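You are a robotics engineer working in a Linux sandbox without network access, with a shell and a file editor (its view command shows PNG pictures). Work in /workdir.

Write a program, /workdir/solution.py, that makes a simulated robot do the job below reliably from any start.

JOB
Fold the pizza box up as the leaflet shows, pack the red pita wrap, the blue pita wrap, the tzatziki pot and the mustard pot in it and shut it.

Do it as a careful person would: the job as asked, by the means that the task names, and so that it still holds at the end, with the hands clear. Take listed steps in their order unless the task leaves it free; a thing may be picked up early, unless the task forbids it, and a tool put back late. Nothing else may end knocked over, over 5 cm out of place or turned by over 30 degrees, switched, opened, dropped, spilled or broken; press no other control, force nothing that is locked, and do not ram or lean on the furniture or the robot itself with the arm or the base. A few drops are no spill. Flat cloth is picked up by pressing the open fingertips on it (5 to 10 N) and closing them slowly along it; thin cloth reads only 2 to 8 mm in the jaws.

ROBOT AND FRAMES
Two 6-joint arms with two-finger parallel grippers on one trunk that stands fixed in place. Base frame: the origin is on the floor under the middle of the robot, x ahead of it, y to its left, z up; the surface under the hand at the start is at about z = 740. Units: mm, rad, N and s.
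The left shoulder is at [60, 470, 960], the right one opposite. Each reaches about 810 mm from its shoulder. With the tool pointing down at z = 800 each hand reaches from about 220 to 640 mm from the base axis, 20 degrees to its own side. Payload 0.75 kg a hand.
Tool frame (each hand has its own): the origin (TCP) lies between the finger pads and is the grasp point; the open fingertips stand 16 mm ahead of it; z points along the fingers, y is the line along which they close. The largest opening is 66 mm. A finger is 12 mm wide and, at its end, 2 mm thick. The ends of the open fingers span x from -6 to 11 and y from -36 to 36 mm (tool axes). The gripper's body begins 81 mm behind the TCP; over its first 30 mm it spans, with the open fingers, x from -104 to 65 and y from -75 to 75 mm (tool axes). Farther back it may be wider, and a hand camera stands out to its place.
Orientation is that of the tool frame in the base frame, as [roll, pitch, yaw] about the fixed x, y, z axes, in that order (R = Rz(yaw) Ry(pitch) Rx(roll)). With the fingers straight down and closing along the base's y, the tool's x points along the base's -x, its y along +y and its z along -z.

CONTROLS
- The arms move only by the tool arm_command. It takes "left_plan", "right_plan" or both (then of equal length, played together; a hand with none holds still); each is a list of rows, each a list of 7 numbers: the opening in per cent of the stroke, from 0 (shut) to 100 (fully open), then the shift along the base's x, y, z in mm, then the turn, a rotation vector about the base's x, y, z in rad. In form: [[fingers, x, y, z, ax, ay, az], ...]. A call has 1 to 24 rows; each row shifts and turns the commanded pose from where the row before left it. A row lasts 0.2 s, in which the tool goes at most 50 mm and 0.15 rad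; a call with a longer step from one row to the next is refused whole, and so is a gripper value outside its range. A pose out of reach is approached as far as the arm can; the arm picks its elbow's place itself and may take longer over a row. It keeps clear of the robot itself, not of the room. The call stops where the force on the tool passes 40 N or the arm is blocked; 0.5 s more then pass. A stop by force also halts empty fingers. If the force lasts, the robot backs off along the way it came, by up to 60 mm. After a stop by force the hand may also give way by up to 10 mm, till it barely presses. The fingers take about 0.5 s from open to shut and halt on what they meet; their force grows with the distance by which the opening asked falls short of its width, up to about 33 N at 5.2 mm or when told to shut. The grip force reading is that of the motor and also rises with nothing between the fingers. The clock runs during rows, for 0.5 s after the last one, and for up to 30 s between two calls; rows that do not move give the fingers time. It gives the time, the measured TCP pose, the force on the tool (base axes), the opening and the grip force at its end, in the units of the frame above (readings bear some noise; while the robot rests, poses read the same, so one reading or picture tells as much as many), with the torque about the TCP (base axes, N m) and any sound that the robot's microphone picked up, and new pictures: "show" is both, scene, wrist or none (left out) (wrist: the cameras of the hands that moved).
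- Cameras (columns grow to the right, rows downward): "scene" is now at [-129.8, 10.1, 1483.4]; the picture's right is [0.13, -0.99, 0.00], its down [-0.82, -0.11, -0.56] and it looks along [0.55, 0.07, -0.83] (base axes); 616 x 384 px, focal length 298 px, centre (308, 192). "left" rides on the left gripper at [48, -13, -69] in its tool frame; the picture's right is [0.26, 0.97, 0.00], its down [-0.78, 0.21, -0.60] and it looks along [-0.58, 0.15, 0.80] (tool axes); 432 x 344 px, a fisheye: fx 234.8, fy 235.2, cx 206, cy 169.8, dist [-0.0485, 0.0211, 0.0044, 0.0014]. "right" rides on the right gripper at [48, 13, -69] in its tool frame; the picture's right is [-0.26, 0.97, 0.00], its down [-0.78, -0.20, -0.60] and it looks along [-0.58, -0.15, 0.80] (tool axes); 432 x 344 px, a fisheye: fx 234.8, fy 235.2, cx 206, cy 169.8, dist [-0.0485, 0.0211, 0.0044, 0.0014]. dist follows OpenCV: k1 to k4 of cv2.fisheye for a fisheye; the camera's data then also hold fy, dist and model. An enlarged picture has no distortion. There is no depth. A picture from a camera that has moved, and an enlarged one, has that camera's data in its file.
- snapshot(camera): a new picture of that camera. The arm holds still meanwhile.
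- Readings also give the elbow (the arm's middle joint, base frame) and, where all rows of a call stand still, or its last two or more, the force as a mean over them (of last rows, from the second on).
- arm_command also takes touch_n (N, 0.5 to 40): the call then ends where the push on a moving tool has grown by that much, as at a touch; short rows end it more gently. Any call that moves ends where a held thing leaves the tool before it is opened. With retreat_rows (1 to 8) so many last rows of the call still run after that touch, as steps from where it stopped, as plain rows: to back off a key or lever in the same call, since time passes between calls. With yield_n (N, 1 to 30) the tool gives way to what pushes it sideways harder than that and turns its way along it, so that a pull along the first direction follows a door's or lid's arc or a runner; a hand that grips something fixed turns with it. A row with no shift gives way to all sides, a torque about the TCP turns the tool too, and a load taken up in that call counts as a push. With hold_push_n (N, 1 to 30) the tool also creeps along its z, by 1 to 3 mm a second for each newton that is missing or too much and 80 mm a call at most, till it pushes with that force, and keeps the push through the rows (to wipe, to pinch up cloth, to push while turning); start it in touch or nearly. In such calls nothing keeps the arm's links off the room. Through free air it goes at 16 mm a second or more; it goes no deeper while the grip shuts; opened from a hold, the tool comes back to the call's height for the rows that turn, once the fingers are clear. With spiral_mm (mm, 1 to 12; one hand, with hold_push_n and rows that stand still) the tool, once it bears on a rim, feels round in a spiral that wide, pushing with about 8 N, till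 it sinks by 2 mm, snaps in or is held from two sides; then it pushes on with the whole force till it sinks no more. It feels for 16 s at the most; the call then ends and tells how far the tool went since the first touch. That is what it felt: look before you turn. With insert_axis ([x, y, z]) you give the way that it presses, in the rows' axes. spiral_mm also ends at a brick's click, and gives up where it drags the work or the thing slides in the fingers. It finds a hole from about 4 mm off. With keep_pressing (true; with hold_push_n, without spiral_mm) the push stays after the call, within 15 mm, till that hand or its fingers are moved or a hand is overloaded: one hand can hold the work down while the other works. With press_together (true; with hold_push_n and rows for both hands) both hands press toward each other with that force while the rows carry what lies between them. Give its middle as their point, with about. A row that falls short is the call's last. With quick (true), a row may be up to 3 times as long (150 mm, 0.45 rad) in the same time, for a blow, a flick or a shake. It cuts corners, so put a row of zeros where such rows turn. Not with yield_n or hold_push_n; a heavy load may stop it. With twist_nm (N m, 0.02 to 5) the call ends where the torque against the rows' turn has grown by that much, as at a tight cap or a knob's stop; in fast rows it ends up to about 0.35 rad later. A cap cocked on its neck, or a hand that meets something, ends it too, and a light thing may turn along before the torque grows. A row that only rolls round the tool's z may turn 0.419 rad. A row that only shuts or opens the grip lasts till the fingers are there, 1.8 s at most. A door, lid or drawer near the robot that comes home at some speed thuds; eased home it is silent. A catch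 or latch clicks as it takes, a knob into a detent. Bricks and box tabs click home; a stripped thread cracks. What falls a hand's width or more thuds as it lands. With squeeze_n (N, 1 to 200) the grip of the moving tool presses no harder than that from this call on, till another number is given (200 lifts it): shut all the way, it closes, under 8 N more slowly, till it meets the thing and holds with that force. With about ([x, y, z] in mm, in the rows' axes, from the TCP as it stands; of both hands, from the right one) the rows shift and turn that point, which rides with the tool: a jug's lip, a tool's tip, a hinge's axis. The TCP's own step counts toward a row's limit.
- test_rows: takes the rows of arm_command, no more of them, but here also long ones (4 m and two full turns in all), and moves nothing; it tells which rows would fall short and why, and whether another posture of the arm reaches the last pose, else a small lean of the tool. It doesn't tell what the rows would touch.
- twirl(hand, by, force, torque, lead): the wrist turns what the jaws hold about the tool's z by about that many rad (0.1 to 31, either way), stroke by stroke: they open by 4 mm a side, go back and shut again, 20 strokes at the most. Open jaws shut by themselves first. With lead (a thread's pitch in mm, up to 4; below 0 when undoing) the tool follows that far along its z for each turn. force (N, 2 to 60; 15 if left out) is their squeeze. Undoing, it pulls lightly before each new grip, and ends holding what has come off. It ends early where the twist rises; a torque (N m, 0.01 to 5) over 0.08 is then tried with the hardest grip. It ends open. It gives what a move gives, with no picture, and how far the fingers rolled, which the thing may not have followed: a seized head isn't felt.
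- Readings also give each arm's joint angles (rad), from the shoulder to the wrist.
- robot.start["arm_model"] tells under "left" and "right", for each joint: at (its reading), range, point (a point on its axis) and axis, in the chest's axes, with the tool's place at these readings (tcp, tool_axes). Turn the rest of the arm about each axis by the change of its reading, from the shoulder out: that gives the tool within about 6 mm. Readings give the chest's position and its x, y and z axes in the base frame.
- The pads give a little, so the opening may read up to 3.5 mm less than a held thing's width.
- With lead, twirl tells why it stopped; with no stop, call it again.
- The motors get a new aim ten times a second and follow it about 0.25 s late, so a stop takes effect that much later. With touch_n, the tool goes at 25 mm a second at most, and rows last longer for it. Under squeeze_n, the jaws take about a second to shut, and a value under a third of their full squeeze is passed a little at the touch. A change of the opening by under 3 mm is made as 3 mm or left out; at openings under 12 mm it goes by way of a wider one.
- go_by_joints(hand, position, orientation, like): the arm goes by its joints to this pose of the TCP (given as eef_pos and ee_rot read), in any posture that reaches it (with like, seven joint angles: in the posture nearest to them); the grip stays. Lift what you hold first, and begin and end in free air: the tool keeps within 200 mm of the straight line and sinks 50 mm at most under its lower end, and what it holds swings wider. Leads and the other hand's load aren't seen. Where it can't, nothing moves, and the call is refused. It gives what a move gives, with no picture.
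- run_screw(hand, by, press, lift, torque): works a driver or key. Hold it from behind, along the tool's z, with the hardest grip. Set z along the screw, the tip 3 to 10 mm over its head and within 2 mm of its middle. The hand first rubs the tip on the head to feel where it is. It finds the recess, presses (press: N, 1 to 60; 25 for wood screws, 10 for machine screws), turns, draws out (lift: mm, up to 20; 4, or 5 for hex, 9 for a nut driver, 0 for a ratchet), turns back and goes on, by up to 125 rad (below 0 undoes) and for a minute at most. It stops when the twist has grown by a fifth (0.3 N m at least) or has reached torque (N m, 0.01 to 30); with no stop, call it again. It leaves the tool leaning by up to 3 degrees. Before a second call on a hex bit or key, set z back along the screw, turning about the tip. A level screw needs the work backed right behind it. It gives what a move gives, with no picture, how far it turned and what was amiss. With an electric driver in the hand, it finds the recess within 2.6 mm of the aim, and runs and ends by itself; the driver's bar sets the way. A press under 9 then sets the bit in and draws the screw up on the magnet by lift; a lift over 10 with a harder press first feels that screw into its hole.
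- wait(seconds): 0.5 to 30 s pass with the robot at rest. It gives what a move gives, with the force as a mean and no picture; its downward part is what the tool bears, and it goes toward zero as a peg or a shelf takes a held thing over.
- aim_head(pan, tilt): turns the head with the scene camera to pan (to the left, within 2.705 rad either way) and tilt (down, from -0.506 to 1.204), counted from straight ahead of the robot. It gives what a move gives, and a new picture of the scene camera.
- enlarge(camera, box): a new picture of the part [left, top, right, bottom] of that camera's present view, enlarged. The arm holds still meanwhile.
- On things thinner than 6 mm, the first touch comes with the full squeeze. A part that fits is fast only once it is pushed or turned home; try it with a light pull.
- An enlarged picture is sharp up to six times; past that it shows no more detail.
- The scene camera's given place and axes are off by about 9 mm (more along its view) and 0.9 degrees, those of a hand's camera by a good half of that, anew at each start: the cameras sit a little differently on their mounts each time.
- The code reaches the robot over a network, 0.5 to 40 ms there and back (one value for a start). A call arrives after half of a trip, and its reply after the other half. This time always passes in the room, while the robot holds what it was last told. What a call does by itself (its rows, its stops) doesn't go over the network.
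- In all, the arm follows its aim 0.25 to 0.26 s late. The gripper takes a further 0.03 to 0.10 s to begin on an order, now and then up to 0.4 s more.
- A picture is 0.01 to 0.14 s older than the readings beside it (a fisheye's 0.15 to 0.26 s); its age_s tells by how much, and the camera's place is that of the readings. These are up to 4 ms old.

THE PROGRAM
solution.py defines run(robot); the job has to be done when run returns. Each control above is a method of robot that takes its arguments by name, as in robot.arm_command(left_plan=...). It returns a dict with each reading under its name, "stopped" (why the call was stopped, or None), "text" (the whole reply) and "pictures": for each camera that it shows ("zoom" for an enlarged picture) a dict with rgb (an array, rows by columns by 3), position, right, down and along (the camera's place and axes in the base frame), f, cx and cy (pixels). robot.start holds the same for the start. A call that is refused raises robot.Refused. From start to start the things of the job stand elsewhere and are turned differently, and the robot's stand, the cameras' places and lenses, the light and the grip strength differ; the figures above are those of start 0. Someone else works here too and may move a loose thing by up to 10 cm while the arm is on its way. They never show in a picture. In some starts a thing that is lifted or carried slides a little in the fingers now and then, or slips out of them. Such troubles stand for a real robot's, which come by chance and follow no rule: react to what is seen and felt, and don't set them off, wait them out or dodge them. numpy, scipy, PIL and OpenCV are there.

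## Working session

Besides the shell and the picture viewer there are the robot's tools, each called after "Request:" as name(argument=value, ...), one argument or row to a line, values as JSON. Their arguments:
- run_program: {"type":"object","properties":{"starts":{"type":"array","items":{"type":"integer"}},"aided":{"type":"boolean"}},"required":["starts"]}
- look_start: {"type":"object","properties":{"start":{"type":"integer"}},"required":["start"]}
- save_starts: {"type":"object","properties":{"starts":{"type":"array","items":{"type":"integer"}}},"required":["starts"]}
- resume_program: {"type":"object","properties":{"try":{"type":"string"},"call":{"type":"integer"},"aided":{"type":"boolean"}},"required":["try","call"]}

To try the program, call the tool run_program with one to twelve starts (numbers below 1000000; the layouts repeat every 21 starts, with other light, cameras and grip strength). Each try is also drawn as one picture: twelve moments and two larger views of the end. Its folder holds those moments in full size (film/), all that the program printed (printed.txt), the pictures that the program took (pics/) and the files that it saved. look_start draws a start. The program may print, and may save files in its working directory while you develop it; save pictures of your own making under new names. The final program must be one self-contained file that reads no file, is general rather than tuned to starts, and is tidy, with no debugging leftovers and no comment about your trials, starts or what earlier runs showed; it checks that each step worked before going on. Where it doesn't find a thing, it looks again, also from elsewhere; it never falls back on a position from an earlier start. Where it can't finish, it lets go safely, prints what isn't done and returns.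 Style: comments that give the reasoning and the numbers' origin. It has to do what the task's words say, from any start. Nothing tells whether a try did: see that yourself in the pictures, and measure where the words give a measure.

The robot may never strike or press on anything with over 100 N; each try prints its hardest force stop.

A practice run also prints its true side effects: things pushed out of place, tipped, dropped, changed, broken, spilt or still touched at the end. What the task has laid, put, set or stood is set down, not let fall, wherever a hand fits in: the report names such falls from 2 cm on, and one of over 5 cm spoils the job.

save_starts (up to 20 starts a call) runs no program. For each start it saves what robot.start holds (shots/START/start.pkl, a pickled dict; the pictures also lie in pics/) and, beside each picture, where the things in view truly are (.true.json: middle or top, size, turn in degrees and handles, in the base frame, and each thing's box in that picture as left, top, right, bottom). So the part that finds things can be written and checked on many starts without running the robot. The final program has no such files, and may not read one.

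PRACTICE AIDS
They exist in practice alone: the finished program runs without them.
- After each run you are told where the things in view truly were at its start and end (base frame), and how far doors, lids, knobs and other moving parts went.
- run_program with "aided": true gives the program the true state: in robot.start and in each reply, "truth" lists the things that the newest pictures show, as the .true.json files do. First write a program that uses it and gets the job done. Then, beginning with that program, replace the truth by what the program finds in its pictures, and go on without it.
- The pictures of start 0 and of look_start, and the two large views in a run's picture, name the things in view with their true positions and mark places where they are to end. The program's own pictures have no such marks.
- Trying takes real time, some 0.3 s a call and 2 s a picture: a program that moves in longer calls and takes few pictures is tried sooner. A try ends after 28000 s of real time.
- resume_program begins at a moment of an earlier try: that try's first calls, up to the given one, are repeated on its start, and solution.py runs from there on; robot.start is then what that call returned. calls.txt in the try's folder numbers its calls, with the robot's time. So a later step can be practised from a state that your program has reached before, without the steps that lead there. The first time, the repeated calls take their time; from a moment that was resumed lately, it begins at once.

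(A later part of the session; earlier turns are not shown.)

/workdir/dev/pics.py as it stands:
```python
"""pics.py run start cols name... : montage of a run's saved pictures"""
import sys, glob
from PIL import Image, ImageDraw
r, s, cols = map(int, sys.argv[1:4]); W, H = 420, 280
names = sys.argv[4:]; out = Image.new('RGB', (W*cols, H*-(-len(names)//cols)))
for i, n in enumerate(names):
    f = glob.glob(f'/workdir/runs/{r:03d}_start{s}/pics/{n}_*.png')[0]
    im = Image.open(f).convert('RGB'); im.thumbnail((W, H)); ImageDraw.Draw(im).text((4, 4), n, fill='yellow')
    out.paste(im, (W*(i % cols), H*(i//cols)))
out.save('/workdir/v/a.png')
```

Request:
run_program(
  starts=[125,126,127,128,129,130,131,132,133,134],
)

```text
start 125: the program ran to its end; ended at 1359 s after 765 calls; force stops 0; side effects: none; picture: runs/096_start125/film.png
truly, at the start (base frame, mm): pizza box middle [433.0, 134.0, 741.0], turned 174.0 degrees; red pita wrap middle [529.0, 485.0, 757.0], turned -78.0 degrees; pizza box inside top [433.0, 132.0, 743.0], turned 174.0 degrees; blue pita wrap middle [485.0, -350.0, 757.0], turned 26.0 degrees; tzatziki pot middle [379.0, 525.0, 756.0], turned 124.0 degrees; mustard pot middle [248.0, -264.0, 756.0], turned -35.0 degrees; pizza box right lid wing middle [291.0, -114.0, 741.0], turned to 0.0 degrees (shut 90.0, open 0.0); pizza box right back ear middle [295.0, 17.0, 741.0], turned to 0.0 degrees (shut 90.0, open 0.0); pizza box back wall middle [420.0, 3.0, 741.0], turned to -0.0 degrees (shut 90.0, open 0.0); pizza box lid middle [407.0, -122.0, 741.0], turned to 0.0 degrees (shut 90.0, open 0.0); pizza box left lid wing middle [523.0, -137.0, 741.0], turned to 0.0 degrees (shut 90.0, open 0.0); pizza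 box lid flap middle [395.0, -243.0, 741.0], turned to 0.0 degrees (shut 90.0, open 0.0); pizza box left back ear middle [545.0, -9.0, 741.0], turned to 0.0 degrees (shut 90.0, open 0.0); pizza box right side middle [308.0, 147.0, 741.0], turned to 0.0 degrees (shut 90.0, open 0.0); pizza box right front ear middle [321.0, 278.0, 741.0], turned to -0.0 degrees (shut 90.0, open 0.0); pizza box front wall middle [446.0, 265.0, 741.0], turned to -0.0 degrees (shut 90.0, open 0.0)
truly, at the end (base frame, mm): pizza box middle [414.0, 88.0, 741.0], turned 179.0 degrees; red pita wrap middle [468.0, 84.0, 760.0], turned -1.0 degrees; blue pita wrap middle [365.0, 88.0, 760.0], turned 0.0 degrees; tzatziki pot middle [414.0, 128.0, 759.0], turned -136.0 degrees; mustard pot middle [419.0, 34.0, 759.0], turned -140.0 degrees; light bulb middle [150.0, 720.0, 1060.0], turned 90.0 degrees; pizza box wall top middle [415.0, 191.0, 791.0], turned to 88.5 degrees (shut 90.0, open 0.0); pizza box front wall middle [415.0, 194.0, 766.0], turned to 89.4 degrees (shut 90.0, open 0.0); pizza box inner wall middle [415.0, 187.0, 767.0], turned to 90.6 degrees (shut 90.0, open 0.0); pizza box lid flap middle [415.0, 183.0, 764.0], turned to 85.5 degrees (shut 90.0, open 0.0); pizza box right side middle [312.0, 89.0, 766.0], turned to 89.8 degrees (shut 90.0, open 0.0)
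truly, parts that move: pizza box right lid wing turns from 90 (shut) to 0 (open) degrees: 0 at the start, 0 to 172 on the way, 102 at the end; pizza box right back ear turns from 90 (shut) to 0 (open) degrees: 0 at the start, -73.3 to 145.7 on the way, 89.4 at the end; pizza box back wall turns from 90 (shut) to 0 (open) degrees: -0 at the start, -0.1 to 91.4 on the way, 87.6 at the end; pizza box lid turns from 90 (shut) to 0 (open) degrees: 0 at the start, -1.9 to 94.3 on the way, 94.3 at the end; pizza box left lid wing turns from 90 (shut) to 0 (open) degrees: 0 at the start, 0 to 163.8 on the way, 96.8 at the end; pizza box lid flap turns from 90 (shut) to 0 (open) degrees: 0 at the start, 0 to 122.6 on the way, 85.5 at the end; pizza box left back ear turns from 90 (shut) to 0 (open) degrees: 0 at the start, -78.9 to 149.8 on the way, 89.4 at the end; pizza box right side turns from 90 (shut) to 0 (open) degrees: 0 at the start, 0 to 159.3 on the way, 89.8 at the end

start 126: the program ran to its end; ended at 1379 s after 793 calls; force stops 1, the hardest at 40 N; side effects: none; picture: runs/096_start126/film.png
truly, at the start (base frame, mm): pizza box middle [401.0, 93.0, 741.0], turned 143.0 degrees; red pita wrap middle [251.0, 479.0, 757.0], turned -18.0 degrees; pizza box inside top [400.0, 91.0, 743.0], turned 143.0 degrees; blue pita wrap middle [415.0, -390.0, 757.0], turned 120.0 degrees; tzatziki pot middle [436.0, 506.0, 756.0], turned -3.0 degrees; mustard pot middle [263.0, -275.0, 756.0], turned -131.0 degrees; pizza box back wall middle [322.0, -12.0, 741.0], turned to -0.0 degrees (shut 90.0, open 0.0); pizza box left back ear middle [423.0, -88.0, 741.0], turned to 0.0 degrees (shut 90.0, open 0.0); pizza box lid middle [246.0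, -113.0, 741.0], turned to -0.0 degrees (shut 90.0, open 0.0); pizza box left lid wing middle [337.0, -186.0, 741.0], turned to 0.0 degrees (shut 90.0, open 0.0); pizza box left side middle [502.0, 16.0, 741.0], turned to 0.0 degrees (shut 90.0, open 0.0); pizza box right back ear middle [222.0, 64.0, 741.0], turned to 0.0 degrees (shut 90.0, open 0.0); pizza box right front ear middle [381.0, 274.0, 741.0], turned to 0.0 degrees (shut 90.0, open 0.0); pizza box right side middle [301.0, 169.0, 741.0], turned to 0.0 degrees (shut 90.0, open 0.0); pizza box right lid wing middle [151.0, -45.0, 741.0], turned to 0.0 degrees (shut 90.0, open 0.0); pizza box front wall middle [481.0, 197.0, 741.0], turned to -0.0 degrees (shut 90.0, open 0.0)
truly, at the end (base frame, mm): pizza box middle [406.0, 85.0, 741.0], turned 178.0 degrees; red pita wrap middle [460.0, 78.0, 760.0], turned 178.0 degrees; pizza box inside top [406.0, 83.0, 743.0], turned 178.0 degrees; blue pita wrap middle [355.0, 87.0, 760.0], turned -1.0 degrees; tzatziki pot middle [412.0, 125.0, 759.0], turned 65.0 degrees; light bulb middle [150.0, 720.0, 1060.0], turned 90.0 degrees; light bulb middle [70.0, 720.0, 1060.0], turned 90.0 degrees; pizza box wall top middle [410.0, 188.0, 791.0], turned to 88.5 degrees (shut 90.0, open 0.0); pizza box front wall middle [410.0, 192.0, 766.0], turned to 89.4 degrees (shut 90.0, open 0.0); pizza box inner wall middle [409.0, 185.0, 767.0], turned to 90.7 degrees (shut 90.0, open 0.0); pizza box lid flap middle [409.0, 180.0, 764.0], turned to 85.9 degrees (shut 90.0, open 0.0)
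truly, parts that move: pizza box back wall turns from 90 (shut) to 0 (open) degrees: -0 at the start, -0.5 to 91.3 on the way, 87.9 at the end; pizza box left back ear turns from 90 (shut) to 0 (open) degrees: 0 at the start, -78.9 to 150.9 on the way, 89.5 at the end; pizza box lid turns from 90 (shut) to 0 (open) degrees: -0 at the start, -1.8 to 93.9 on the way, 93.9 at the end; pizza box left lid wing turns from 90 (shut) to 0 (open) degrees: 0 at the start, 0 to 165.7 on the way, 98 at the end; pizza box left side turns from 90 (shut) to 0 (open) degrees: 0 at the start, 0 to 161.2 on the way, 89.8 at the end; pizza box right back ear turns from 90 (shut) to 0 (open) degrees: 0 at the start, -73.1 to 143.4 on the way, 89.6 at the end; pizza box right front ear turns from 90 (shut) to 0 (open) degrees: 0 at the start, -73.2 to 131.5 on the way, 89.6 at the end; pizza box right side turns from 90 (shut) to 0 (open) degrees: 0 at the start, 0 to 159.2 on the way, 89.5 at the end
lift the far side: stopped in row 8 (left hand): the force on the tool passed its limit at 40 N (the readings are from after the stop); the commanded pose is now the measured one

start 127: the program ran to its end; ended at 1317 s after 745 calls; force stops 0; side effects: none; picture: runs/096_start127/film.png
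truly, at the start (base frame, mm): pizza box middle [468.0, 98.0, 741.0], turned 149.0 degrees; red pita wrap middle [672.0, 244.0, 757.0], turned 9.0 degrees; pizza box inside top [467.0, 96.0, 743.0], turned 149.0 degrees; blue pita wrap middle [317.0, -441.0, 757.0], turned 15.0 degrees; tzatziki pot middle [515.0, 508.0, 756.0], turned 150.0 degrees; mustard pot middle [538.0, -319.0, 756.0], turned -138.0 degrees; pizza box lid middle [334.0, -122.0, 741.0], turned to 0.0 degrees (shut 90.0, open 0.0); pizza box left lid wing middle [432.0, -185.0, 741.0], turned to 0.0 degrees (shut 90.0, open 0.0); pizza box back wall middle [400.0, -14.0, 741.0], turned to -0.0 degrees (shut 90.0, open 0.0); pizza box left back ear middle [508.0, -79.0, 741.0], turned to 0.0 degrees (shut 90.0, open 0.0); pizza box right side middle [360.0, 163.0, 741.0], turned to 0.0 degrees (shut 90.0, open 0.0); pizza box right front ear middle [428.0, 276.0, 741.0], turned to -0.0 degrees (shut 90.0, open 0.0); pizza box lid flap middle [271.0, -226.0, 741.0], turned to 0.0 degrees (shut 90.0, open 0.0); pizza box right lid wing middle [233.0, -65.0, 741.0], turned to 0.0 degrees (shut 90.0, open 0.0); pizza box right back ear middle [292.0, 51.0, 741.0], turned to 0.0 degrees (shut 90.0, open 0.0); pizza box front wall middle [536.0, 210.0, 741.0], turned to -0.0 degrees (shut 90.0, open 0.0)
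truly, at the end (base frame, mm): pizza box middle [411.0, 88.0, 741.0], turned 179.0 degrees; red pita wrap middle [463.0, 87.0, 760.0], turned -1.0 degrees; blue pita wrap middle [358.0, 87.0, 760.0], turned -2.0 degrees; tzatziki pot middle [411.0, 131.0, 759.0], turned -111.0 degrees; mustard pot middle [415.0, 37.0, 759.0], turned 147.0 degrees; light bulb middle [200.0, 670.0, 1060.0], turned 90.0 degrees; light bulb middle [120.0, 670.0, 1060.0], turned 90.0 degrees; pizza box wall top middle [413.0, 191.0, 791.0], turned to 88.6 degrees (shut 90.0, open 0.0); pizza box front wall middle [413.0, 194.0, 766.0], turned to 89.4 degrees (shut 90.0, open 0.0); pizza box inner wall middle [413.0, 187.0, 767.0], turned to 90.6 degrees (shut 90.0, open 0.0); pizza box lid flap middle [413.0, 183.0, 764.0], turned to 85.5 degrees (shut 90.0, open 0.0); pizza box right side middle [309.0, 90.0, 766.0], turned to 89.9 degrees (shut 90.0, open 0.0); pizza box right lid wing middle [318.0, 86.0, 768.0], turned to 102.4 degrees (shut 90.0, open 0.0); pizza box lid middle [410.0, 81.0, 787.0], turned to 94.3 degrees (shut 90.0, open 0.0)
truly, parts that move: pizza box lid turns from 90 (shut) to 0 (open) degrees: 0 at the start, -1.8 to 94.3 on the way, 94.3 at the end; pizza box left lid wing turns from 90 (shut) to 0 (open) degrees: 0 at the start, 0 to 172 on the way, 102.3 at the end; pizza box back wall turns from 90 (shut) to 0 (open) degrees: -0 at the start, -0.1 to 91.3 on the way, 87.6 at the end; pizza box left back ear turns from 90 (shut) to 0 (open) degrees: 0 at the start, -78.8 to 151.4 on the way, 89.4 at the end; pizza box right side turns from 90 (shut) to 0 (open) degrees: 0 at the start, 0 to 159.5 on the way, 89.9 at the end; pizza box right front ear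 turns from 90 (shut) to 0 (open) degrees: -0 at the start, -74.2 to 126.9 on the way, 89.6 at the end; pizza box lid flap turns from 90 (shut) to 0 (open) degrees: 0 at the start, 0 to 125.5 on the way, 85.5 at the end; pizza box right lid wing turns from 90 (shut) to 0 (open) degrees: 0 at the start, 0 to 172 on the way, 102.4 at the end

start 128: the program ran to its end; ended at 1349 s after 794 calls; force stops 0; side effects: none; picture: runs/096_start128/film.png
truly, at the start (base frame, mm): pizza box middle [432.0, 38.0, 741.0], turned -177.0 degrees; red pita wrap middle [688.0, 358.0, 757.0], turned 0.0 degrees; pizza box inside top [432.0, 36.0, 743.0], turned -177.0 degrees; blue pita wrap middle [560.0, -423.0, 757.0], turned 117.0 degrees; tzatziki pot middle [402.0, 380.0, 756.0], turned 49.0 degrees; mustard pot middle [391.0, -440.0, 756.0], turned 33.0 degrees; pizza box lid middle [448.0, -219.0, 741.0], turned to 0.0 degrees (shut 90.0, open 0.0); pizza box right lid wing middle [332.0, -229.0, 741.0], turned to 0.0 degrees (shut 90.0, open 0.0); pizza box back wall middle [440.0, -93.0, 741.0], turned to -0.0 degrees (shut 90.0, open 0.0); pizza box right back ear middle [314.0, -100.0, 741.0], turned to 0.0 degrees (shut 90.0, open 0.0); pizza box right front ear middle [298.0, 163.0, 741.0], turned to -0.0 degrees (shut 90.0, open 0.0); pizza box left lid wing middle [564.0, -215.0, 741.0], turned to 0.0 degrees (shut 90.0, open 0.0); pizza box lid flap middle [455.0, -340.0, 741.0], turned to 0.0 degrees (shut 90.0, open 0.0); pizza box right side middle [306.0, 30.0, 741.0], turned to 0.0 degrees (shut 90.0, open 0.0); pizza box left back ear middle [566.0, -85.0, 741.0], turned to 0.0 degrees (shut 90.0, open 0.0); pizza box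 front wall middle [424.0, 169.0, 741.0], turned to -0.0 degrees (shut 90.0, open 0.0)
truly, at the end (base frame, mm): pizza box middle [401.0, 83.0, 741.0], turned 179.0 degrees; red pita wrap middle [479.0, 80.0, 760.0], turned -1.0 degrees; pizza box inside top [401.0, 81.0, 743.0], turned 179.0 degrees; blue pita wrap middle [560.0, -423.0, 757.0], turned 117.0 degrees; tzatziki pot middle [287.0, 431.0, 756.0], turned 49.0 degrees; mustard pot middle [391.0, -440.0, 756.0], turned 33.0 degrees; pizza box lid flap middle [392.0, -250.0, 869.0], turned to 70.0 degrees (shut 90.0, open 0.0); pizza box wall top middle [403.0, 186.0, 791.0], turned to 86.1 degrees (shut 90.0, open 0.0); pizza box right lid wing middle [302.0, -152.0, 825.0], turned to 102.0 degrees (shut 90.0, open 0.0); pizza box right front ear middle [331.0, 188.0, 766.0], turned to 89.6 degrees (shut 90.0, open 0.0); pizza box lid middle [395.0, -159.0, 807.0], turned to -2.3 degrees (shut 90.0, open 0.0); pizza box front wall middle [403.0, 190.0, 766.0], turned to 89.4 degrees (shut 90.0, open 0.0); pizza box inner wall middle [403.0, 183.0, 767.0], turned to 93.1 degrees (shut 90.0, open 0.0); pizza box left lid wing middle [489.0, -157.0, 825.0], turned to 99.5 degrees (shut 90.0, open 0.0); pizza box left front ear middle [476.0, 185.0, 766.0], turned to 89.6 degrees (shut 90.0, open 0.0); battery charger middle [370.0, 880.0, 839.0], turned -180.0 degrees
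truly, parts that move: pizza box lid turns from 90 (shut) to 0 (open) degrees: 0 at the start, -2.6 to 0.5 on the way, -2.3 at the end; pizza box right lid wing turns from 90 (shut) to 0 (open) degrees: 0 at the start, 0 to 172 on the way, 102 at the end; pizza box back wall turns from 90 (shut) to 0 (open) degrees: -0 at the start, -0.1 to 91.4 on the way, 27.2 at the end; pizza box right back ear turns from 90 (shut) to 0 (open) degrees: 0 at the start, -74.6 to 143.4 on the way, 83.6 at the end; pizza box right front ear turns from 90 (shut) to 0 (open) degrees: -0 at the start, -74.7 to 129.7 on the way, 89.6 at the end; pizza box left lid wing turns from 90 (shut) to 0 (open) degrees: 0 at the start, 0 to 168.4 on the way, 99.5 at the end; pizza box lid flap turns from 90 (shut) to 0 (open) degrees: 0 at the start, 0 to 120.9 on the way, 70 at the end; pizza box right side turns from 90 (shut) to 0 (open) degrees: 0 at the start, 0 to 159.6 on the way, 89.2 at the end
pack the red pita wrap: stopped in row 1 (left hand): the held thing left the tool; the commanded pose is now the measured one
pack the red pita wrap: the red pita wrap has slipped in the fingers
pack the red pita wrap: the red pita wrap is not in the box
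pack the red pita wrap: the red pita wrap has slipped in the fingers
pack the red pita wrap: the box is not to be seen as expected
pack the red pita wrap: the box is not to be seen as expected
pack the red pita wrap: the box is not to be seen as expected
pack the red pita wrap: the box is not to be seen as expected
Not done: pack the red pita wrap, pack the blue pita wrap, pack the tzatziki pot, pack the mustard pot, shut the lid

start 129: the program ran to its end; ended at 1348 s after 763 calls; force stops 0; side effects: none; picture: runs/096_start129/film.png
truly, at the start (base frame, mm): pizza box middle [416.0, 186.0, 741.0], turned -169.0 degrees; red pita wrap middle [646.0, 366.0, 757.0], turned 71.0 degrees; pizza box inside top [417.0, 185.0, 743.0], turned -169.0 degrees; blue pita wrap middle [510.0, -303.0, 757.0], turned -10.0 degrees; tzatziki pot middle [302.0, 506.0, 756.0], turned -15.0 degrees; mustard pot middle [314.0, -262.0, 756.0], turned -121.0 degrees; pizza box right back ear middle [318.0, 33.0, 741.0], turned to 0.0 degrees (shut 90.0, open 0.0); pizza box right lid wing middle [353.0, -92.0, 741.0], turned to 0.0 degrees (shut 90.0, open 0.0); pizza box back wall middle [442.0, 57.0, 741.0], turned to -0.0 degrees (shut 90.0, open 0.0); pizza box lid middle [467.0, -66.0, 741.0], turned to 0.0 degrees (shut 90.0, open 0.0); pizza box front wall middle [391.0, 315.0, 741.0], turned to -0.0 degrees (shut 90.0, open 0.0); pizza box wall top middle [385.0, 342.0, 741.0], turned to 0.0 degrees (shut 90.0, open 0.0); pizza box inner wall middle [380.0, 369.0, 741.0], turned to 0.0 degrees (shut 90.0, open 0.0); pizza box right side middle [293.0, 161.0, 741.0], turned to 0.0 degrees (shut 90.0, open 0.0); pizza box left front ear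 middle [514.0, 341.0, 741.0], turned to -0.0 degrees (shut 90.0, open 0.0); pizza box right front ear middle [267.0, 291.0, 741.0], turned to -0.0 degrees (shut 90.0, open 0.0)
truly, at the end (base frame, mm): pizza box middle [413.0, 102.0, 741.0], turned 180.0 degrees; tzatziki pot middle [410.0, 144.0, 759.0], turned 35.0 degrees; pizza box wall top middle [413.0, 206.0, 791.0], turned to 88.5 degrees (shut 90.0, open 0.0); pizza box front wall middle [413.0, 209.0, 766.0], turned to 89.4 degrees (shut 90.0, open 0.0); pizza box inner wall middle [413.0, 202.0, 767.0], turned to 90.6 degrees (shut 90.0, open 0.0); pizza box lid flap middle [413.0, 197.0, 764.0], turned to 85.5 degrees (shut 90.0, open 0.0); pizza box right side middle [311.0, 102.0, 766.0], turned to 89.7 degrees (shut 90.0, open 0.0); pizza box right lid wing middle [320.0, 98.0, 768.0], turned to 102.0 degrees (shut 90.0, open 0.0); pizza box lid middle [413.0, 95.0, 787.0], turned to 94.3 degrees (shut 90.0, open 0.0)
truly, parts that move: pizza box right back ear turns from 90 (shut) to 0 (open) degrees: 0 at the start, -75 to 148.5 on the way, 89.4 at the end; pizza box right lid wing turns from 90 (shut) to 0 (open) degrees: 0 at the start, 0 to 172 on the way, 102 at the end; pizza box back wall turns from 90 (shut) to 0 (open) degrees: -0 at the start, -0.1 to 91.5 on the way, 87.6 at the end; pizza box lid turns from 90 (shut) to 0 (open) degrees: 0 at the start, -1.8 to 94.3 on the way, 94.3 at the end; pizza box front wall turns from 90 (shut) to 0 (open) degrees: -0 at the start, -0.2 to 90.6 on the way, 89.4 at the end; pizza box wall top turns from 90 (shut) to 0 (open) degrees: 0 at the start, -0.5 to 97.3 on the way, 88.5 at the end; pizza box inner wall turns from 90 (shut) to 0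 (open) degrees: 0 at the start, 0 to 109.7 on the way, 90.6 at the end; pizza box right side turns from 90 (shut) to 0 (open) degrees: 0 at the start, 0 to 159.8 on the way, 89.7 at the end
pack the red pita wrap: the red pita wrap has slipped in the fingers

start 130: the program ran to its end; ended at 1662 s after 948 calls; force stops 0; side effects: none; picture: runs/096_start130/film.png
truly, at the start (base frame, mm): pizza box middle [421.0, 129.0, 741.0], turned 180.0 degrees; red pita wrap middle [511.0, 491.0, 757.0], turned 43.0 degrees; pizza box inside top [421.0, 128.0, 743.0], turned 180.0 degrees; blue pita wrap middle [507.0, -371.0, 757.0], turned -161.0 degrees; tzatziki pot middle [343.0, 400.0, 756.0], turned -138.0 degrees; mustard pot middle [378.0, -352.0, 756.0], turned -132.0 degrees; pizza box right back ear middle [294.0, 0.0, 741.0], turned to 0.0 degrees (shut 90.0, open 0.0); pizza box right lid wing middle [303.0, -130.0, 741.0], turned to 0.0 degrees (shut 90.0, open 0.0); pizza box back wall middle [420.0, -2.0, 741.0], turned to -0.0 degrees (shut 90.0, open 0.0); pizza box lid middle [419.0, -128.0, 741.0], turned to 0.0 degrees (shut 90.0, open 0.0); pizza box right side middle [295.0, 130.0, 741.0], turned to 0.0 degrees (shut 90.0, open 0.0); pizza box left lid wing middle [536.0, -132.0, 741.0], turned to 0.0 degrees (shut 90.0, open 0.0); pizza box left back ear middle [546.0, -2.0, 741.0], turned to 0.0 degrees (shut 90.0, open 0.0); pizza box lid flap middle [418.0, -249.0, 741.0], turned to 0.0 degrees (shut 90.0, open 0.0); pizza box right front ear middle [296.0, 263.0, 741.0], turned to -0.0 degrees (shut 90.0, open 0.0); pizza box front wall middle [422.0, 261.0, 741.0], turned to -0.0 degrees (shut 90.0, open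 0.0)
truly, at the end (base frame, mm): pizza box middle [409.0, 78.0, 741.0], turned 179.0 degrees; red pita wrap middle [459.0, 73.0, 760.0], turned 0.0 degrees; pizza box inside top [409.0, 76.0, 743.0], turned 179.0 degrees; blue pita wrap middle [357.0, 80.0, 760.0], turned -1.0 degrees; tzatziki pot middle [410.0, 120.0, 759.0], turned -65.0 degrees; light bulb middle [200.0, 720.0, 1060.0], turned 90.0 degrees; light bulb middle [120.0, 720.0, 1060.0], turned 90.0 degrees; pizza box wall top middle [410.0, 182.0, 791.0], turned to 86.9 degrees (shut 90.0, open 0.0); pizza box front wall middle [410.0, 185.0, 766.0], turned to 89.4 degrees (shut 90.0, open 0.0); pizza box inner wall middle [410.0, 178.0, 767.0], turned to 92.2 degrees (shut 90.0, open 0.0); pizza box lid flap middle [410.0, 173.0, 764.0], turned to 85.5 degrees (shut 90.0, open 0.0)
truly, parts that move: pizza box right back ear turns from 90 (shut) to 0 (open) degrees: 0 at the start, -69.8 to 148.9 on the way, 89.4 at the end; pizza box right lid wing turns from 90 (shut) to 0 (open) degrees: 0 at the start, 0 to 172 on the way, 102 at the end; pizza box back wall turns from 90 (shut) to 0 (open) degrees: -0 at the start, -0.2 to 91.5 on the way, 87.6 at the end; pizza box lid turns from 90 (shut) to 0 (open) degrees: 0 at the start, -1.8 to 94.3 on the way, 94.3 at the end; pizza box right side turns from 90 (shut) to 0 (open) degrees: 0 at the start, 0 to 158.1 on the way, 89.6 at the end; pizza box left lid wing turns from 90 (shut) to 0 (open) degrees: 0 at the start, 0 to 168.4 on the way, 99.8 at the end; pizza box left back ear turns from 90 (shut) to 0 (open) degrees: 0 at the start, -78.9 to 149.1 on the way, 89.4 at the end; pizza box lid flap turns from 90 (shut) to 0 (open) degrees: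 0 at the start, 0 to 125.9 on the way, 85.5 at the end
pack the blue pita wrap: the blue pita wrap has slipped in the fingers
pack the blue pita wrap: the blue pita wrap has slipped in the fingers
pack the blue pita wrap: the box is not to be seen as expected

start 131: the program ran to its end; ended at 1322 s after 735 calls; force stops 0; side effects: none; picture: runs/096_start131/film.png
truly, at the start (base frame, mm): pizza box middle [467.0, 51.0, 741.0], turned 177.0 degrees; red pita wrap middle [574.0, 470.0, 757.0], turned 33.0 degrees; pizza box inside top [467.0, 49.0, 743.0], turned 177.0 degrees; blue pita wrap middle [458.0, -436.0, 757.0], turned 91.0 degrees; tzatziki pot middle [291.0, 314.0, 756.0], turned -20.0 degrees; mustard pot middle [302.0, -349.0, 756.0], turned 12.0 degrees; pizza box right front ear middle [348.0, 189.0, 741.0], turned to -0.0 degrees (shut 90.0, open 0.0); pizza box right back ear middle [335.0, -73.0, 741.0], turned to 0.0 degrees (shut 90.0, open 0.0); pizza box right lid wing middle [338.0, -204.0, 741.0], turned to 0.0 degrees (shut 90.0, open 0.0); pizza box wall top middle [476.0, 210.0, 741.0], turned to 0.0 degrees (shut 90.0, open 0.0); pizza box inner wall middle [477.0, 237.0, 741.0], turned to 0.0 degrees (shut 90.0, open 0.0); pizza box front wall middle [474.0, 182.0, 741.0], turned to -0.0 degrees (shut 90.0, open 0.0); pizza box right side middle [341.0, 57.0, 741.0], turned to 0.0 degrees (shut 90.0, open 0.0); pizza box back wall middle [461.0, -80.0, 741.0], turned to -0.0 degrees (shut 90.0, open 0.0); pizza box lid middle [454.0, -206.0, 741.0], turned to 0.0 degrees (shut 90.0, open 0.0); pizza box lid flap middle [448.0, -328.0, 741.0], turned to 0.0 degrees (shut 90.0, open 0.0)
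truly, at the end (base frame, mm): pizza box middle [412.0, 87.0, 741.0], turned 179.0 degrees; red pita wrap middle [466.0, 90.0, 760.0], turned -178.0 degrees; blue pita wrap middle [361.0, 85.0, 760.0], turned -1.0 degrees; tzatziki pot middle [413.0, 125.0, 759.0], turned 65.0 degrees; mustard pot middle [420.0, 38.0, 759.0], turned -101.0 degrees; pizza box wall top middle [414.0, 190.0, 791.0], turned to 88.5 degrees (shut 90.0, open 0.0); pizza box front wall middle [414.0, 194.0, 766.0], turned to 89.4 degrees (shut 90.0, open 0.0); pizza box inner wall middle [413.0, 187.0, 767.0], turned to 90.7 degrees (shut 90.0, open 0.0); pizza box lid flap middle [413.0, 182.0, 764.0], turned to 85.5 degrees (shut 90.0, open 0.0); battery charger middle [370.0, 880.0, 839.0], turned -180.0 degrees; pizza box right side middle [311.0, 88.0, 766.0], turned to 89.7 degrees (shut 90.0, open 0.0); pizza box right lid wing middle [320.0, 83.0, 768.0], turned to 102.2 degrees (shut 90.0, open 0.0)
truly, parts that move: pizza box right front ear turns from 90 (shut) to 0 (open) degrees: -0 at the start, -72.3 to 129.3 on the way, 89.6 at the end; pizza box right back ear turns from 90 (shut) to 0 (open) degrees: 0 at the start, -72.2 to 149.6 on the way, 89.4 at the end; pizza box right lid wing turns from 90 (shut) to 0 (open) degrees: 0 at the start, 0 to 172 on the way, 102.2 at the end; pizza box wall top turns from 90 (shut) to 0 (open) degrees: 0 at the start, -0.1 to 97.4 on the way, 88.5 at the end; pizza box inner wall turns from 90 (shut) to 0 (open) degrees: 0 at the start, -0.2 to 109.4 on the way, 90.7 at the end; pizza box front wall turns from 90 (shut) to 0 (open) degrees: -0 at the start, -0.2 to 90.6 on the way, 89.4 at the end; pizza box right side turns from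 90 (shut) to 0 (open) degrees: 0 at the start, 0 to 158.9 on the way, 89.7 at the end; pizza box back wall turns from 90 (shut) to 0 (open) degrees: -0 at the start, -0.5 to 91.5 on the way, 87.6 at the end

start 132: the program ran to its end; ended at 1403 s after 798 calls; force stops 0; side effects: none; picture: runs/096_start132/film.png
truly, at the start (base frame, mm): pizza box middle [413.0, 148.0, 741.0], turned -171.0 degrees; red pita wrap middle [582.0, 473.0, 757.0], turned 47.0 degrees; pizza box inside top [413.0, 146.0, 743.0], turned -171.0 degrees; blue pita wrap middle [464.0, -488.0, 757.0], turned 110.0 degrees; tzatziki pot middle [393.0, 501.0, 756.0], turned 120.0 degrees; mustard pot middle [332.0, -329.0, 756.0], turned 72.0 degrees; pizza box right back ear middle [308.0, -1.0, 741.0], turned to 0.0 degrees (shut 90.0, open 0.0); pizza box right lid wing middle [337.0, -128.0, 741.0], turned to 0.0 degrees (shut 90.0, open 0.0); pizza box back wall middle [433.0, 18.0, 741.0], turned to -0.0 degrees (shut 90.0, open 0.0); pizza box lid middle [452.0, -107.0, 741.0], turned to 0.0 degrees (shut 90.0, open 0.0); pizza box inner wall middle [384.0, 332.0, 741.0], turned to 0.0 degrees (shut 90.0, open 0.0); pizza box left front ear middle [517.0, 298.0, 741.0], turned to -0.0 degrees (shut 90.0, open 0.0); pizza box wall top middle [388.0, 305.0, 741.0], turned to 0.0 degrees (shut 90.0, open 0.0); pizza box front wall middle [393.0, 277.0, 741.0], turned to -0.0 degrees (shut 90.0, open 0.0); pizza box right side middle [288.0, 128.0, 741.0], turned to 0.0 degrees (shut 90.0, open 0.0); pizza box lid flap middle [470.0, -227.0, 741.0], turned to 0.0 degrees (shut 90.0, open 0.0)
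truly, at the end (base frame, mm): pizza box middle [412.0, 84.0, 741.0], turned 178.0 degrees; red pita wrap middle [465.0, 89.0, 760.0], turned 177.0 degrees; blue pita wrap middle [358.0, 85.0, 760.0], turned -2.0 degrees; tzatziki pot middle [414.0, 126.0, 759.0], turned 31.0 degrees; pizza box wall top middle [416.0, 188.0, 791.0], turned to 87.6 degrees (shut 90.0, open 0.0); pizza box front wall middle [416.0, 191.0, 766.0], turned to 89.4 degrees (shut 90.0, open 0.0); pizza box inner wall middle [416.0, 184.0, 767.0], turned to 91.6 degrees (shut 90.0, open 0.0); pizza box lid flap middle [416.0, 179.0, 764.0], turned to 85.6 degrees (shut 90.0, open 0.0); battery charger middle [370.0, 880.0, 839.0], turned -180.0 degrees; pizza box right side middle [311.0, 88.0, 766.0], turned to 89.6 degrees (shut 90.0, open 0.0)
truly, parts that move: pizza box right back ear turns from 90 (shut) to 0 (open) degrees: 0 at the start, -68.8 to 147.9 on the way, 89.7 at the end; pizza box right lid wing turns from 90 (shut) to 0 (open) degrees: 0 at the start, 0 to 172 on the way, 102 at the end; pizza box back wall turns from 90 (shut) to 0 (open) degrees: -0 at the start, -0.1 to 91.5 on the way, 87.7 at the end; pizza box lid turns from 90 (shut) to 0 (open) degrees: 0 at the start, -1.9 to 94.1 on the way, 94.1 at the end; pizza box inner wall turns from 90 (shut) to 0 (open) degrees: 0 at the start, -0.3 to 109.7 on the way, 91.6 at the end; pizza box left front ear turns from 90 (shut) to 0 (open) degrees: -0 at the start, -78.4 to 135.5 on the way, 89.6 at the end; pizza box wall top turns from 90 (shut) to 0 (open) degrees: 0 at the start, -0.3 to 97.2 on the way, 87.6 at the end; pizza box front wall turns from 90 (shut) to 0 (open) degrees: -0 at the start, -0.2 to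 90.6 on the way, 89.4 at the end

start 133: the program ran to its end; ended at 1492 s after 840 calls; force stops 0; side effects: none; picture: runs/096_start133/film.png
truly, at the start (base frame, mm): pizza box middle [437.0, 201.0, 741.0], turned -180.0 degrees; red pita wrap middle [302.0, 510.0, 757.0], turned 10.0 degrees; pizza box inside top [437.0, 200.0, 743.0], turned -180.0 degrees; blue pita wrap middle [550.0, -340.0, 757.0], turned -33.0 degrees; tzatziki pot middle [401.0, 487.0, 756.0], turned -160.0 degrees; mustard pot middle [278.0, -373.0, 756.0], turned -106.0 degrees; pizza box wall top middle [436.0, 360.0, 741.0], turned to 0.0 degrees (shut 90.0, open 0.0); pizza box front wall middle [436.0, 333.0, 741.0], turned to -0.0 degrees (shut 90.0, open 0.0); pizza box inner wall middle [436.0, 388.0, 741.0], turned to 0.0 degrees (shut 90.0, open 0.0); pizza box right lid wing middle [321.0, -60.0, 741.0], turned to 0.0 degrees (shut 90.0, open 0.0); pizza box lid middle [437.0, -56.0, 741.0], turned to 0.0 degrees (shut 90.0, open 0.0); pizza box left front ear middle [562.0, 334.0, 741.0], turned to -0.0 degrees (shut 90.0, open 0.0); pizza box right front ear middle [310.0, 333.0, 741.0], turned to -0.0 degrees (shut 90.0, open 0.0); pizza box right back ear middle [311.0, 70.0, 741.0], turned to 0.0 degrees (shut 90.0, open 0.0); pizza box lid flap middle [438.0, -178.0, 741.0], turned to 0.0 degrees (shut 90.0, open 0.0); pizza box back wall middle [437.0, 70.0, 741.0], turned to -0.0 degrees (shut 90.0, open 0.0)
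truly, at the end (base frame, mm): pizza box middle [412.0, 75.0, 741.0], turned 179.0 degrees; red pita wrap middle [464.0, 77.0, 760.0], turned 0.0 degrees; blue pita wrap middle [360.0, 78.0, 760.0], turned -1.0 degrees; tzatziki pot middle [415.0, 112.0, 759.0], turned 120.0 degrees; mustard pot middle [414.0, 23.0, 759.0], turned -132.0 degrees; pizza box wall top middle [413.0, 179.0, 791.0], turned to 88.1 degrees (shut 90.0, open 0.0); pizza box front wall middle [413.0, 182.0, 766.0], turned to 89.4 degrees (shut 90.0, open 0.0); pizza box inner wall middle [413.0, 175.0, 767.0], turned to 91.0 degrees (shut 90.0, open 0.0); pizza box lid flap middle [413.0, 171.0, 764.0], turned to 85.5 degrees (shut 90.0, open 0.0)
truly, parts that move: pizza box wall top turns from 90 (shut) to 0 (open) degrees: 0 at the start, -0.2 to 97.3 on the way, 88.1 at the end; pizza box front wall turns from 90 (shut) to 0 (open) degrees: -0 at the start, -0.2 to 90.6 on the way, 89.4 at the end; pizza box inner wall turns from 90 (shut) to 0 (open) degrees: 0 at the start, -0.7 to 109.4 on the way, 91 at the end; pizza box right lid wing turns from 90 (shut) to 0 (open) degrees: 0 at the start, 0 to 172 on the way, 102 at the end; pizza box lid turns from 90 (shut) to 0 (open) degrees: 0 at the start, -2.6 to 94.3 on the way, 94.3 at the end; pizza box left front ear turns from 90 (shut) to 0 (open) degrees: -0 at the start, -78.6 to 137.9 on the way, 89.6 at the end; pizza box right front ear turns from 90 (shut) to 0 (open) degrees: -0 at the start, -72.7 to 130.5 on the way, 89.6 at the end; pizza box right back ear turns from 90 (shut) to 0 (open) degrees: 0 at the start, -72.6 to 144.9 on the way, 89.4 at the end
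pack the tzatziki pot: the tzatziki pot is not under the hand

start 134: the program ran to its end; ended at 1482 s after 878 calls; force stops 0; side effects: none; picture: runs/096_start134/film.png
truly, at the start (base frame, mm): pizza box middle [381.0, 212.0, 741.0], turned 171.0 degrees; red pita wrap middle [560.0, 547.0, 757.0], turned -91.0 degrees; pizza box inside top [381.0, 210.0, 743.0], turned 171.0 degrees; blue pita wrap middle [313.0, -349.0, 757.0], turned -155.0 degrees; tzatziki pot middle [415.0, 501.0, 756.0], turned 41.0 degrees; mustard pot middle [470.0, -366.0, 756.0], turned 80.0 degrees; pizza box lid middle [342.0, -42.0, 741.0], turned to 0.0 degrees (shut 90.0, open 0.0); pizza box front wall middle [401.0, 342.0, 741.0], turned to -0.0 degrees (shut 90.0, open 0.0); pizza box wall top middle [405.0, 369.0, 741.0], turned to 0.0 degrees (shut 90.0, open 0.0); pizza box left lid wing middle [456.0, -63.0, 741.0], turned to 0.0 degrees (shut 90.0, open 0.0); pizza box inner wall middle [410.0, 396.0, 741.0], turned to 0.0 degrees (shut 90.0, open 0.0); pizza box back wall middle [361.0, 82.0, 741.0], turned to -0.0 degrees (shut 90.0, open 0.0); pizza box lid flap middle [323.0, -162.0, 741.0], turned to 0.0 degrees (shut 90.0, open 0.0); pizza box right lid wing middle [226.0, -28.0, 741.0], turned to 0.0 degrees (shut 90.0, open 0.0); pizza box left front ear middle [526.0, 324.0, 741.0], turned to -0.0 degrees (shut 90.0, open 0.0); pizza box right front ear middle [277.0, 362.0, 741.0], turned to -0.0 degrees (shut 90.0, open 0.0)
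truly, at the end (base frame, mm): pizza box middle [417.0, 94.0, 741.0], turned 178.0 degrees; red pita wrap middle [471.0, 96.0, 760.0], turned 180.0 degrees; pizza box inside top [417.0, 93.0, 743.0], turned 178.0 degrees; blue pita wrap middle [374.0, -394.0, 757.0], turned 89.0 degrees; tzatziki pot middle [404.0, 555.0, 756.0], turned 35.0 degrees; mustard pot middle [473.0, -392.0, 756.0], turned 89.0 degrees; pizza box lid flap middle [409.0, -239.0, 867.0], turned to 71.3 degrees (shut 90.0, open 0.0); pizza box wall top middle [420.0, 198.0, 791.0], turned to 88.5 degrees (shut 90.0, open 0.0); pizza box front wall middle [420.0, 201.0, 766.0], turned to 89.4 degrees (shut 90.0, open 0.0); pizza box inner wall middle [420.0, 194.0, 767.0], turned to 90.7 degrees (shut 90.0, open 0.0); pizza box right lid wing middle [318.0, -141.0, 824.0], turned to 102.3 degrees (shut 90.0, open 0.0); pizza box lid middle [411.0, -149.0, 805.0], turned to -1.7 degrees (shut 90.0, open 0.0); pizza box left lid wing middle [504.0, -146.0, 824.0], turned to 102.5 degrees (shut 90.0, open 0.0); pizza box right side middle [316.0, 97.0, 766.0], turned to 89.4 degrees (shut 90.0, open 0.0)
truly, parts that move: pizza box lid turns from 90 (shut) to 0 (open) degrees: 0 at the start, -1.7 to 0.3 on the way, -1.7 at the end; pizza box front wall turns from 90 (shut) to 0 (open) degrees: -0 at the start, -0.2 to 90.6 on the way, 89.4 at the end; pizza box wall top turns from 90 (shut) to 0 (open) degrees: 0 at the start, -0.7 to 97.3 on the way, 88.5 at the end; pizza box left lid wing turns from 90 (shut) to 0 (open) degrees: 0 at the start, 0 to 172 on the way, 102.5 at the end; pizza box inner wall turns from 90 (shut) to 0 (open) degrees: 0 at the start, -0.1 to 109.7 on the way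, 90.7 at the end; pizza box back wall turns from 90 (shut) to 0 (open) degrees: -0 at the start, -0.2 to 91.6 on the way, 26.2 at the end; pizza box lid flap turns from 90 (shut) to 0 (open) degrees: 0 at the start, 0 to 122.6 on the way, 71.3 at the end; pizza box right lid wing turns from 90 (shut) to 0 (open) degrees: 0 at the start, 0 to 172 on the way, 102.3 at the end
pack the red pita wrap: the red pita wrap has slipped in the fingers
pack the blue pita wrap: the blue pita wrap has slipped in the fingers
pack the blue pita wrap: the blue pita wrap has slipped in the fingers
pack the blue pita wrap: the blue pita wrap has slipped in the fingers
pack the blue pita wrap: the blue pita wrap has slipped in the fingers
pack the blue pita wrap: the blue pita wrap has slipped in the fingers
pack the blue pita wrap: the blue pita wrap has slipped in the fingers
pack the blue pita wrap: the blue pita wrap has slipped in the fingers
pack the blue pita wrap: the blue pita wrap has slipped in the fingers
Not done: pack the blue pita wrap, pack the tzatziki pot, pack the mustard pot, shut the lid
```

```bash
cd /workdir; for s in 128 134 130; do ls runs/096_start$s/pics | grep png | awk -F_ '$1>680' | sort -n | sed 's/_zoom.png/z/; s/_left.png/L/; s/_right.png/R/' | tr '\n' ' '; echo; done; sed -n '/^def fit_held/,/^def /p' src/b_wares.py; cat src/b_wares.py | sed -n 1,110p
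```

```text
681z 682z 684z 686z 691z 696z 697z 698z 701L 709L 711L 713L 718z 719z 720z 723L 732L 734L 735z 736z 737z 739L 744z 746z 751z 755z 756z 757z 760L 768L 770L 771z 772z 773z 775L 781z 783z 788z 792z 793z 794z 797L 806L 808L 809z 810z 811z 813L 818z 820z 825z 830z 831z 832z 835L 842L 844L 845z 846z 847z 849L 
682z 691z 702z 703z 704z 705z 709L 718L 720L 722L 727z 728z 729z 732L 740L 742L 743z 745L 747z 751L 755z 756z 757z 758z 759z 760z 765R 771R 773R 775R 781z 782z 783z 787R 794R 796R 798R 804z 805z 806z 811R 817R 819R 821R 827z 828z 829z 833R 840R 842R 844R 850z 851z 852z 856R 863R 865R 867R 873z 874z 875z 879R 886R 888R 890R 896z 897z 898z 902R 908R 911R 913R 919z 920z 921z 925R 932R 934R 936R 
700z 701z 712z 713z 723z 741z 750z 761z 762z 763z 764z 768L 778L 780L 781z 783L 785z 789L 793z 794z 795z 796z 797z 798z 802R 809R 811R 813R 819z 820z 821z 826R 832R 834R 836R 842z 843z 844z 848R 854R 856R 857z 859R 861z 862z 863z 866R 873z 874z 875z 877z 882z 888z 889z 890z 893R 901R 903R 904z 907R 909z 913R 917z 918z 919z 920z 921z 922z 925L 936z 939z 947z 948z 949z 950z 951z 952z 955R 964z 968z 976z 977z 978z 979z 980z 983z 988z 1012z 1013z 
def fit_held(picture, state, name, points, p, R):
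    """Compare a wrap in a hand at the pose p, R with its points in tool axes: by how many degrees
    it is swung about the jaws' closing line, and how many mm it lies farther out along the fingers.
    What is matched is how far its paper reaches in each direction of the picture."""
    # The black fingers mirror its colour, dimly and in specks.
    mask = np.uint8(cv2.blur(close_colour(picture, name, 0.2), (5, 5)) > 0.5)
    mask = cv2.morphologyEx(mask, cv2.MORPH_OPEN, np.ones((9, 9)))
    if not mask.any():
        return vec(60, 0)   # swung so far, the bread points at the camera and hides the paper
    labels = cv2.connectedComponents(cv2.dilate(mask, np.ones((9, 9))))[1]
    paper = np.argwhere(mask * (labels == np.bincount(labels[mask > 0]).argmax()))[:, ::-1]
    angles = rad(np.arange(0, 360, 10))
    directions, pose = vec(np.cos(angles), np.sin(angles)), picture.pose(state)
    seen = (paper @ directions).max(0)

    def misfits(slip):
        uv = picture.project((points + slip[1:]) @ (R @ turn(EY, slip[0])).T + p, pose)
        # It seldom shifts across the pads, so a mm that way counts as a pixel.
        return np.r_[(np.clip(uv, 0, picture.size - 1) @ directions).max(0) - seen, slip[1:3]]

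    bounds = (-110, -30, -10, -25), (110, 30, 10, 50)
    fits = [least_squares(misfits, vec(swing, 0, 0, 4), loss='soft_l1', f_scale=3, bounds=bounds)
            for swing in range(-90, 91, 30)]
    return min(fits, key=lambda found: found.cost).x[[0, 3]]


def to_cells(points):


# ------------------------------------------------------------------------------ wraps and pots

def hoops(sizes):
    """Points round a thing: for each (height, half width, half height), an ellipse about z."""
    a = np.linspace(0, 2 * np.pi, 24, endpoint=False)
    return np.vstack([np.c_[u * np.cos(a), v * np.sin(a), h + 0 * a] for h, u, v in sizes])


# The coloured part of each kind of thing, about the middle of its underside. A wrap is
# 136 x 44 x 34 and lies along x, where 28 mm of bread stick out of its paper; a pot tapers
# from its lid, 55 across and 32 high.
WRAP = hoops([(-70, 8, 6), (-61, 18, 14), (-15, 20, 16), (25, 22, 17), (39, 22, 17)])[:, [2, 0, 1]] + UP * 17
WRAP = WRAP[(WRAP[:, 0] < 39) | (WRAP[:, 2] > 12)]      # the bread hides the rest of the paper's rim
POT_LID = hoops([(28, 27.5, 27.5), (32, 27.5, 27.5)])
POT = np.vstack([hoops([(0, 20, 20)]), POT_LID])
BREAD = vec([(x, y, 25) for x in (48, 56) for y in (-6, 6)])

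# Each thing's shape, and a test of its colour on how much red outweighs green and green blue.
Thing = namedtuple('Thing', 'shape colour')
THINGS = {
    'red pita wrap': Thing(WRAP, lambda rg, gb: (rg > 0.19) & (gb < 0.1)),
    'blue pita wrap': Thing(WRAP, lambda rg, gb: (rg + gb < -0.085) & (gb < -0.03)),
    'tzatziki pot': Thing(POT, lambda rg, gb: (rg < -0.035) & (gb > 0.045)),
    'mustard pot': Thing(POT, lambda rg, gb: (gb - rg > 0.085) & (rg > -0.02) & (rg < 0.5 * gb))}


def put_at(points, place):
    """Points of a thing that stands on the table at place = (x, y, yaw), in the base frame."""
    return points @ turn(UP, place[2]).T + (place[0], place[1], TABLE)


def hues(picture):
    r, g, b = np.moveaxis(picture.rgb, 2, 0) + 0.02
    return (r - g) / (r + g), (g - b) / (g + b)


def spot_thing(picture, state, name):
    """Rough (x, y) of the largest patch of a thing's colour on the table, or None."""
    coloured = THINGS[name].colour(*hues(picture)) & (picture.rgb.max(2) > 0.12)
    patch = table_map(picture, coloured.astype(np.float32), state, 24) > 0.5
    x, y = (MAP_CORNER + MAP_STEP * np.dstack(np.indices(patch.shape))).transpose(2, 0, 1)
    patch &= (x > 170) & (x < 790) & (y > -620) & (y < 690)     # as far as the hands reach
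    # The closing joins the squares of a wrap's paper.
    count, labels = cv2.connectedComponents(cv2.morphologyEx(patch.astype(np.uint8), cv2.MORPH_CLOSE, np.ones((5, 5))))
    areas = np.bincount(labels[patch], minlength=count + 1) * MAP_STEP ** 2
    if areas.max() < 400:
        return None
    largest = labels == areas.argmax()
    return vec(x[largest].mean(), y[largest].mean())


def close_colour(picture, name, darkest):
    """Where a close picture has a thing's colour. So close to it, paler shades may count too."""
    return np.float32(THINGS[name].colour(*1.4 * vec(hues(picture))) & (picture.rgb.max(2) > darkest))


def fit_thing(picture, state, name, near, yaws):
    """Place of a thing that stands about at near, turned about as one of yaws: where its shape
    covers most of its colour and least else. Also gives the share of it that has that colour."""
    wrap, pose, gb = THINGS[name].shape is WRAP, picture.pose(state), 1.4 * hues(picture)[1]
    coloured = cv2.blur(close_colour(picture, name, 0.1), (3, 3))

    def covered(points, place):
        hull = cv2.convexHull(np.float32(picture.project(put_at(points, place), pose)))
        return coloured[filled([hull[:, 0]], picture.size) > 0]

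    def cost(place):
        # A pot's side may lie in deep shade, so its lid counts once more.
        return sum((0.35 - covered(part, place)).sum() for part in ([WRAP] if wrap else [POT, POT_LID]))

    def improved(place):
        for reach in (15, 4):
            options = {'initial_simplex': place + reach * np.eye(4, 3), 'xatol': 0.3, 'fatol': 9}
            place = minimize(cost, place, method='Nelder-Mead', options=options).x
        return place

    def merit(place):
        # Of the two ways round that a wrap may lie, the right one has brown bread at its end.
        bread = np.clip(sample(gb, picture.project(put_at(BREAD, place), pose)), 0, 0.2).mean()
        return -cost(place) * (1 + bread)

    best = max((improved(vec(*near, yaw)) for yaw in (yaws if wrap else [0])), key=merit)
    inside = covered(THINGS[name].shape, best)
    return best, inside.sum() / max(len(inside), 1)


def fit_held(picture, state, name, points, p, R):
    """Compare a wrap in a hand at the pose p, R with its points in tool axes: by how many degrees
    it is swung about the jaws' closing line, and how many mm it lies farther out along the fingers.
    What is matched is how far its paper reaches in each direction of the picture."""
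    # The black fingers mirror its colour, dimly and in specks.
    mask = np.uint8(cv2.blur(close_colour(picture, name, 0.2), (5, 5)) > 0.5)
    mask = cv2.morphologyEx(mask, cv2.MORPH_OPEN, np.ones((9, 9)))
    if not mask.any():
        return vec(60, 0)   # swung so far, the bread points at the camera and hides the paper
    labels = cv2.connectedComponents(cv2.dilate(mask, np.ones((9, 9))))[1]
    paper = np.argwhere(mask * (labels == np.bincount(labels[mask > 0]).argmax()))[:, ::-1]
    angles = rad(np.arange(0, 360, 10))
    directions, pose = vec(np.cos(angles), np.sin(angles)), picture.pose(state)
    seen = (paper @ directions).max(0)

    def misfits(slip):
        uv = picture.project((points + slip[1:]) @ (R @ turn(EY, slip[0])).T + p, pose)
        # It seldom shifts across the pads, so a mm that way counts as a pixel.
        return np.r_[(np.clip(uv, 0, picture.size - 1) @ directions).max(0) - seen, slip[1:3]]

    bounds = (-110, -30, -10, -25), (110, 30, 10, 50)
    fits = [least_squares(misfits, vec(swing, 0, 0, 4), loss='soft_l1', f_scale=3, bounds=bounds)
```

```bash
cd /workdir; python dev/pics.py 96 134 3 765 771 773 775 794 796 798 886 888
```

```text
(no output)
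```

View /workdir/v/a.png

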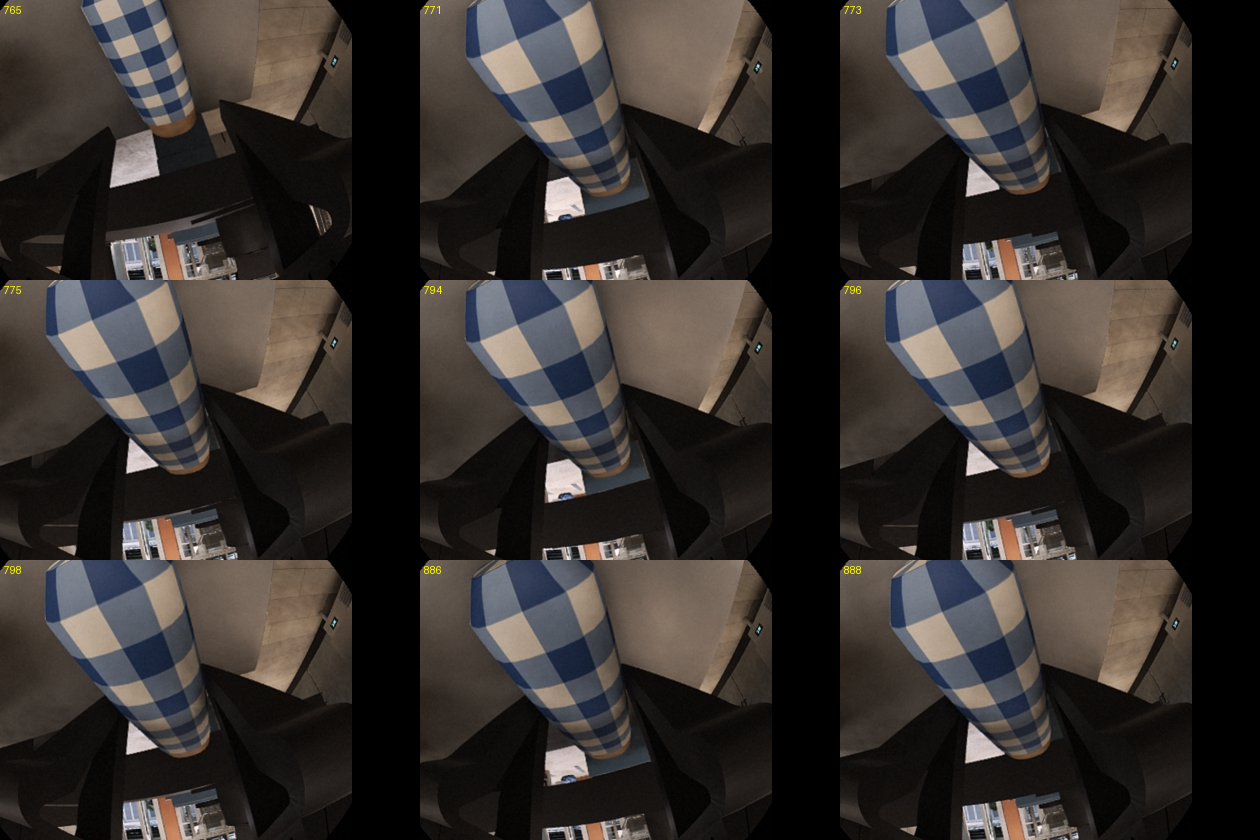

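```bash
cd /workdir; python dev/pics.py 96 128 4 701 711 713 719 720 723 732 734 735 737 739 746 755 760 768 771 792 797 806 809
```

```text
(no output)
```

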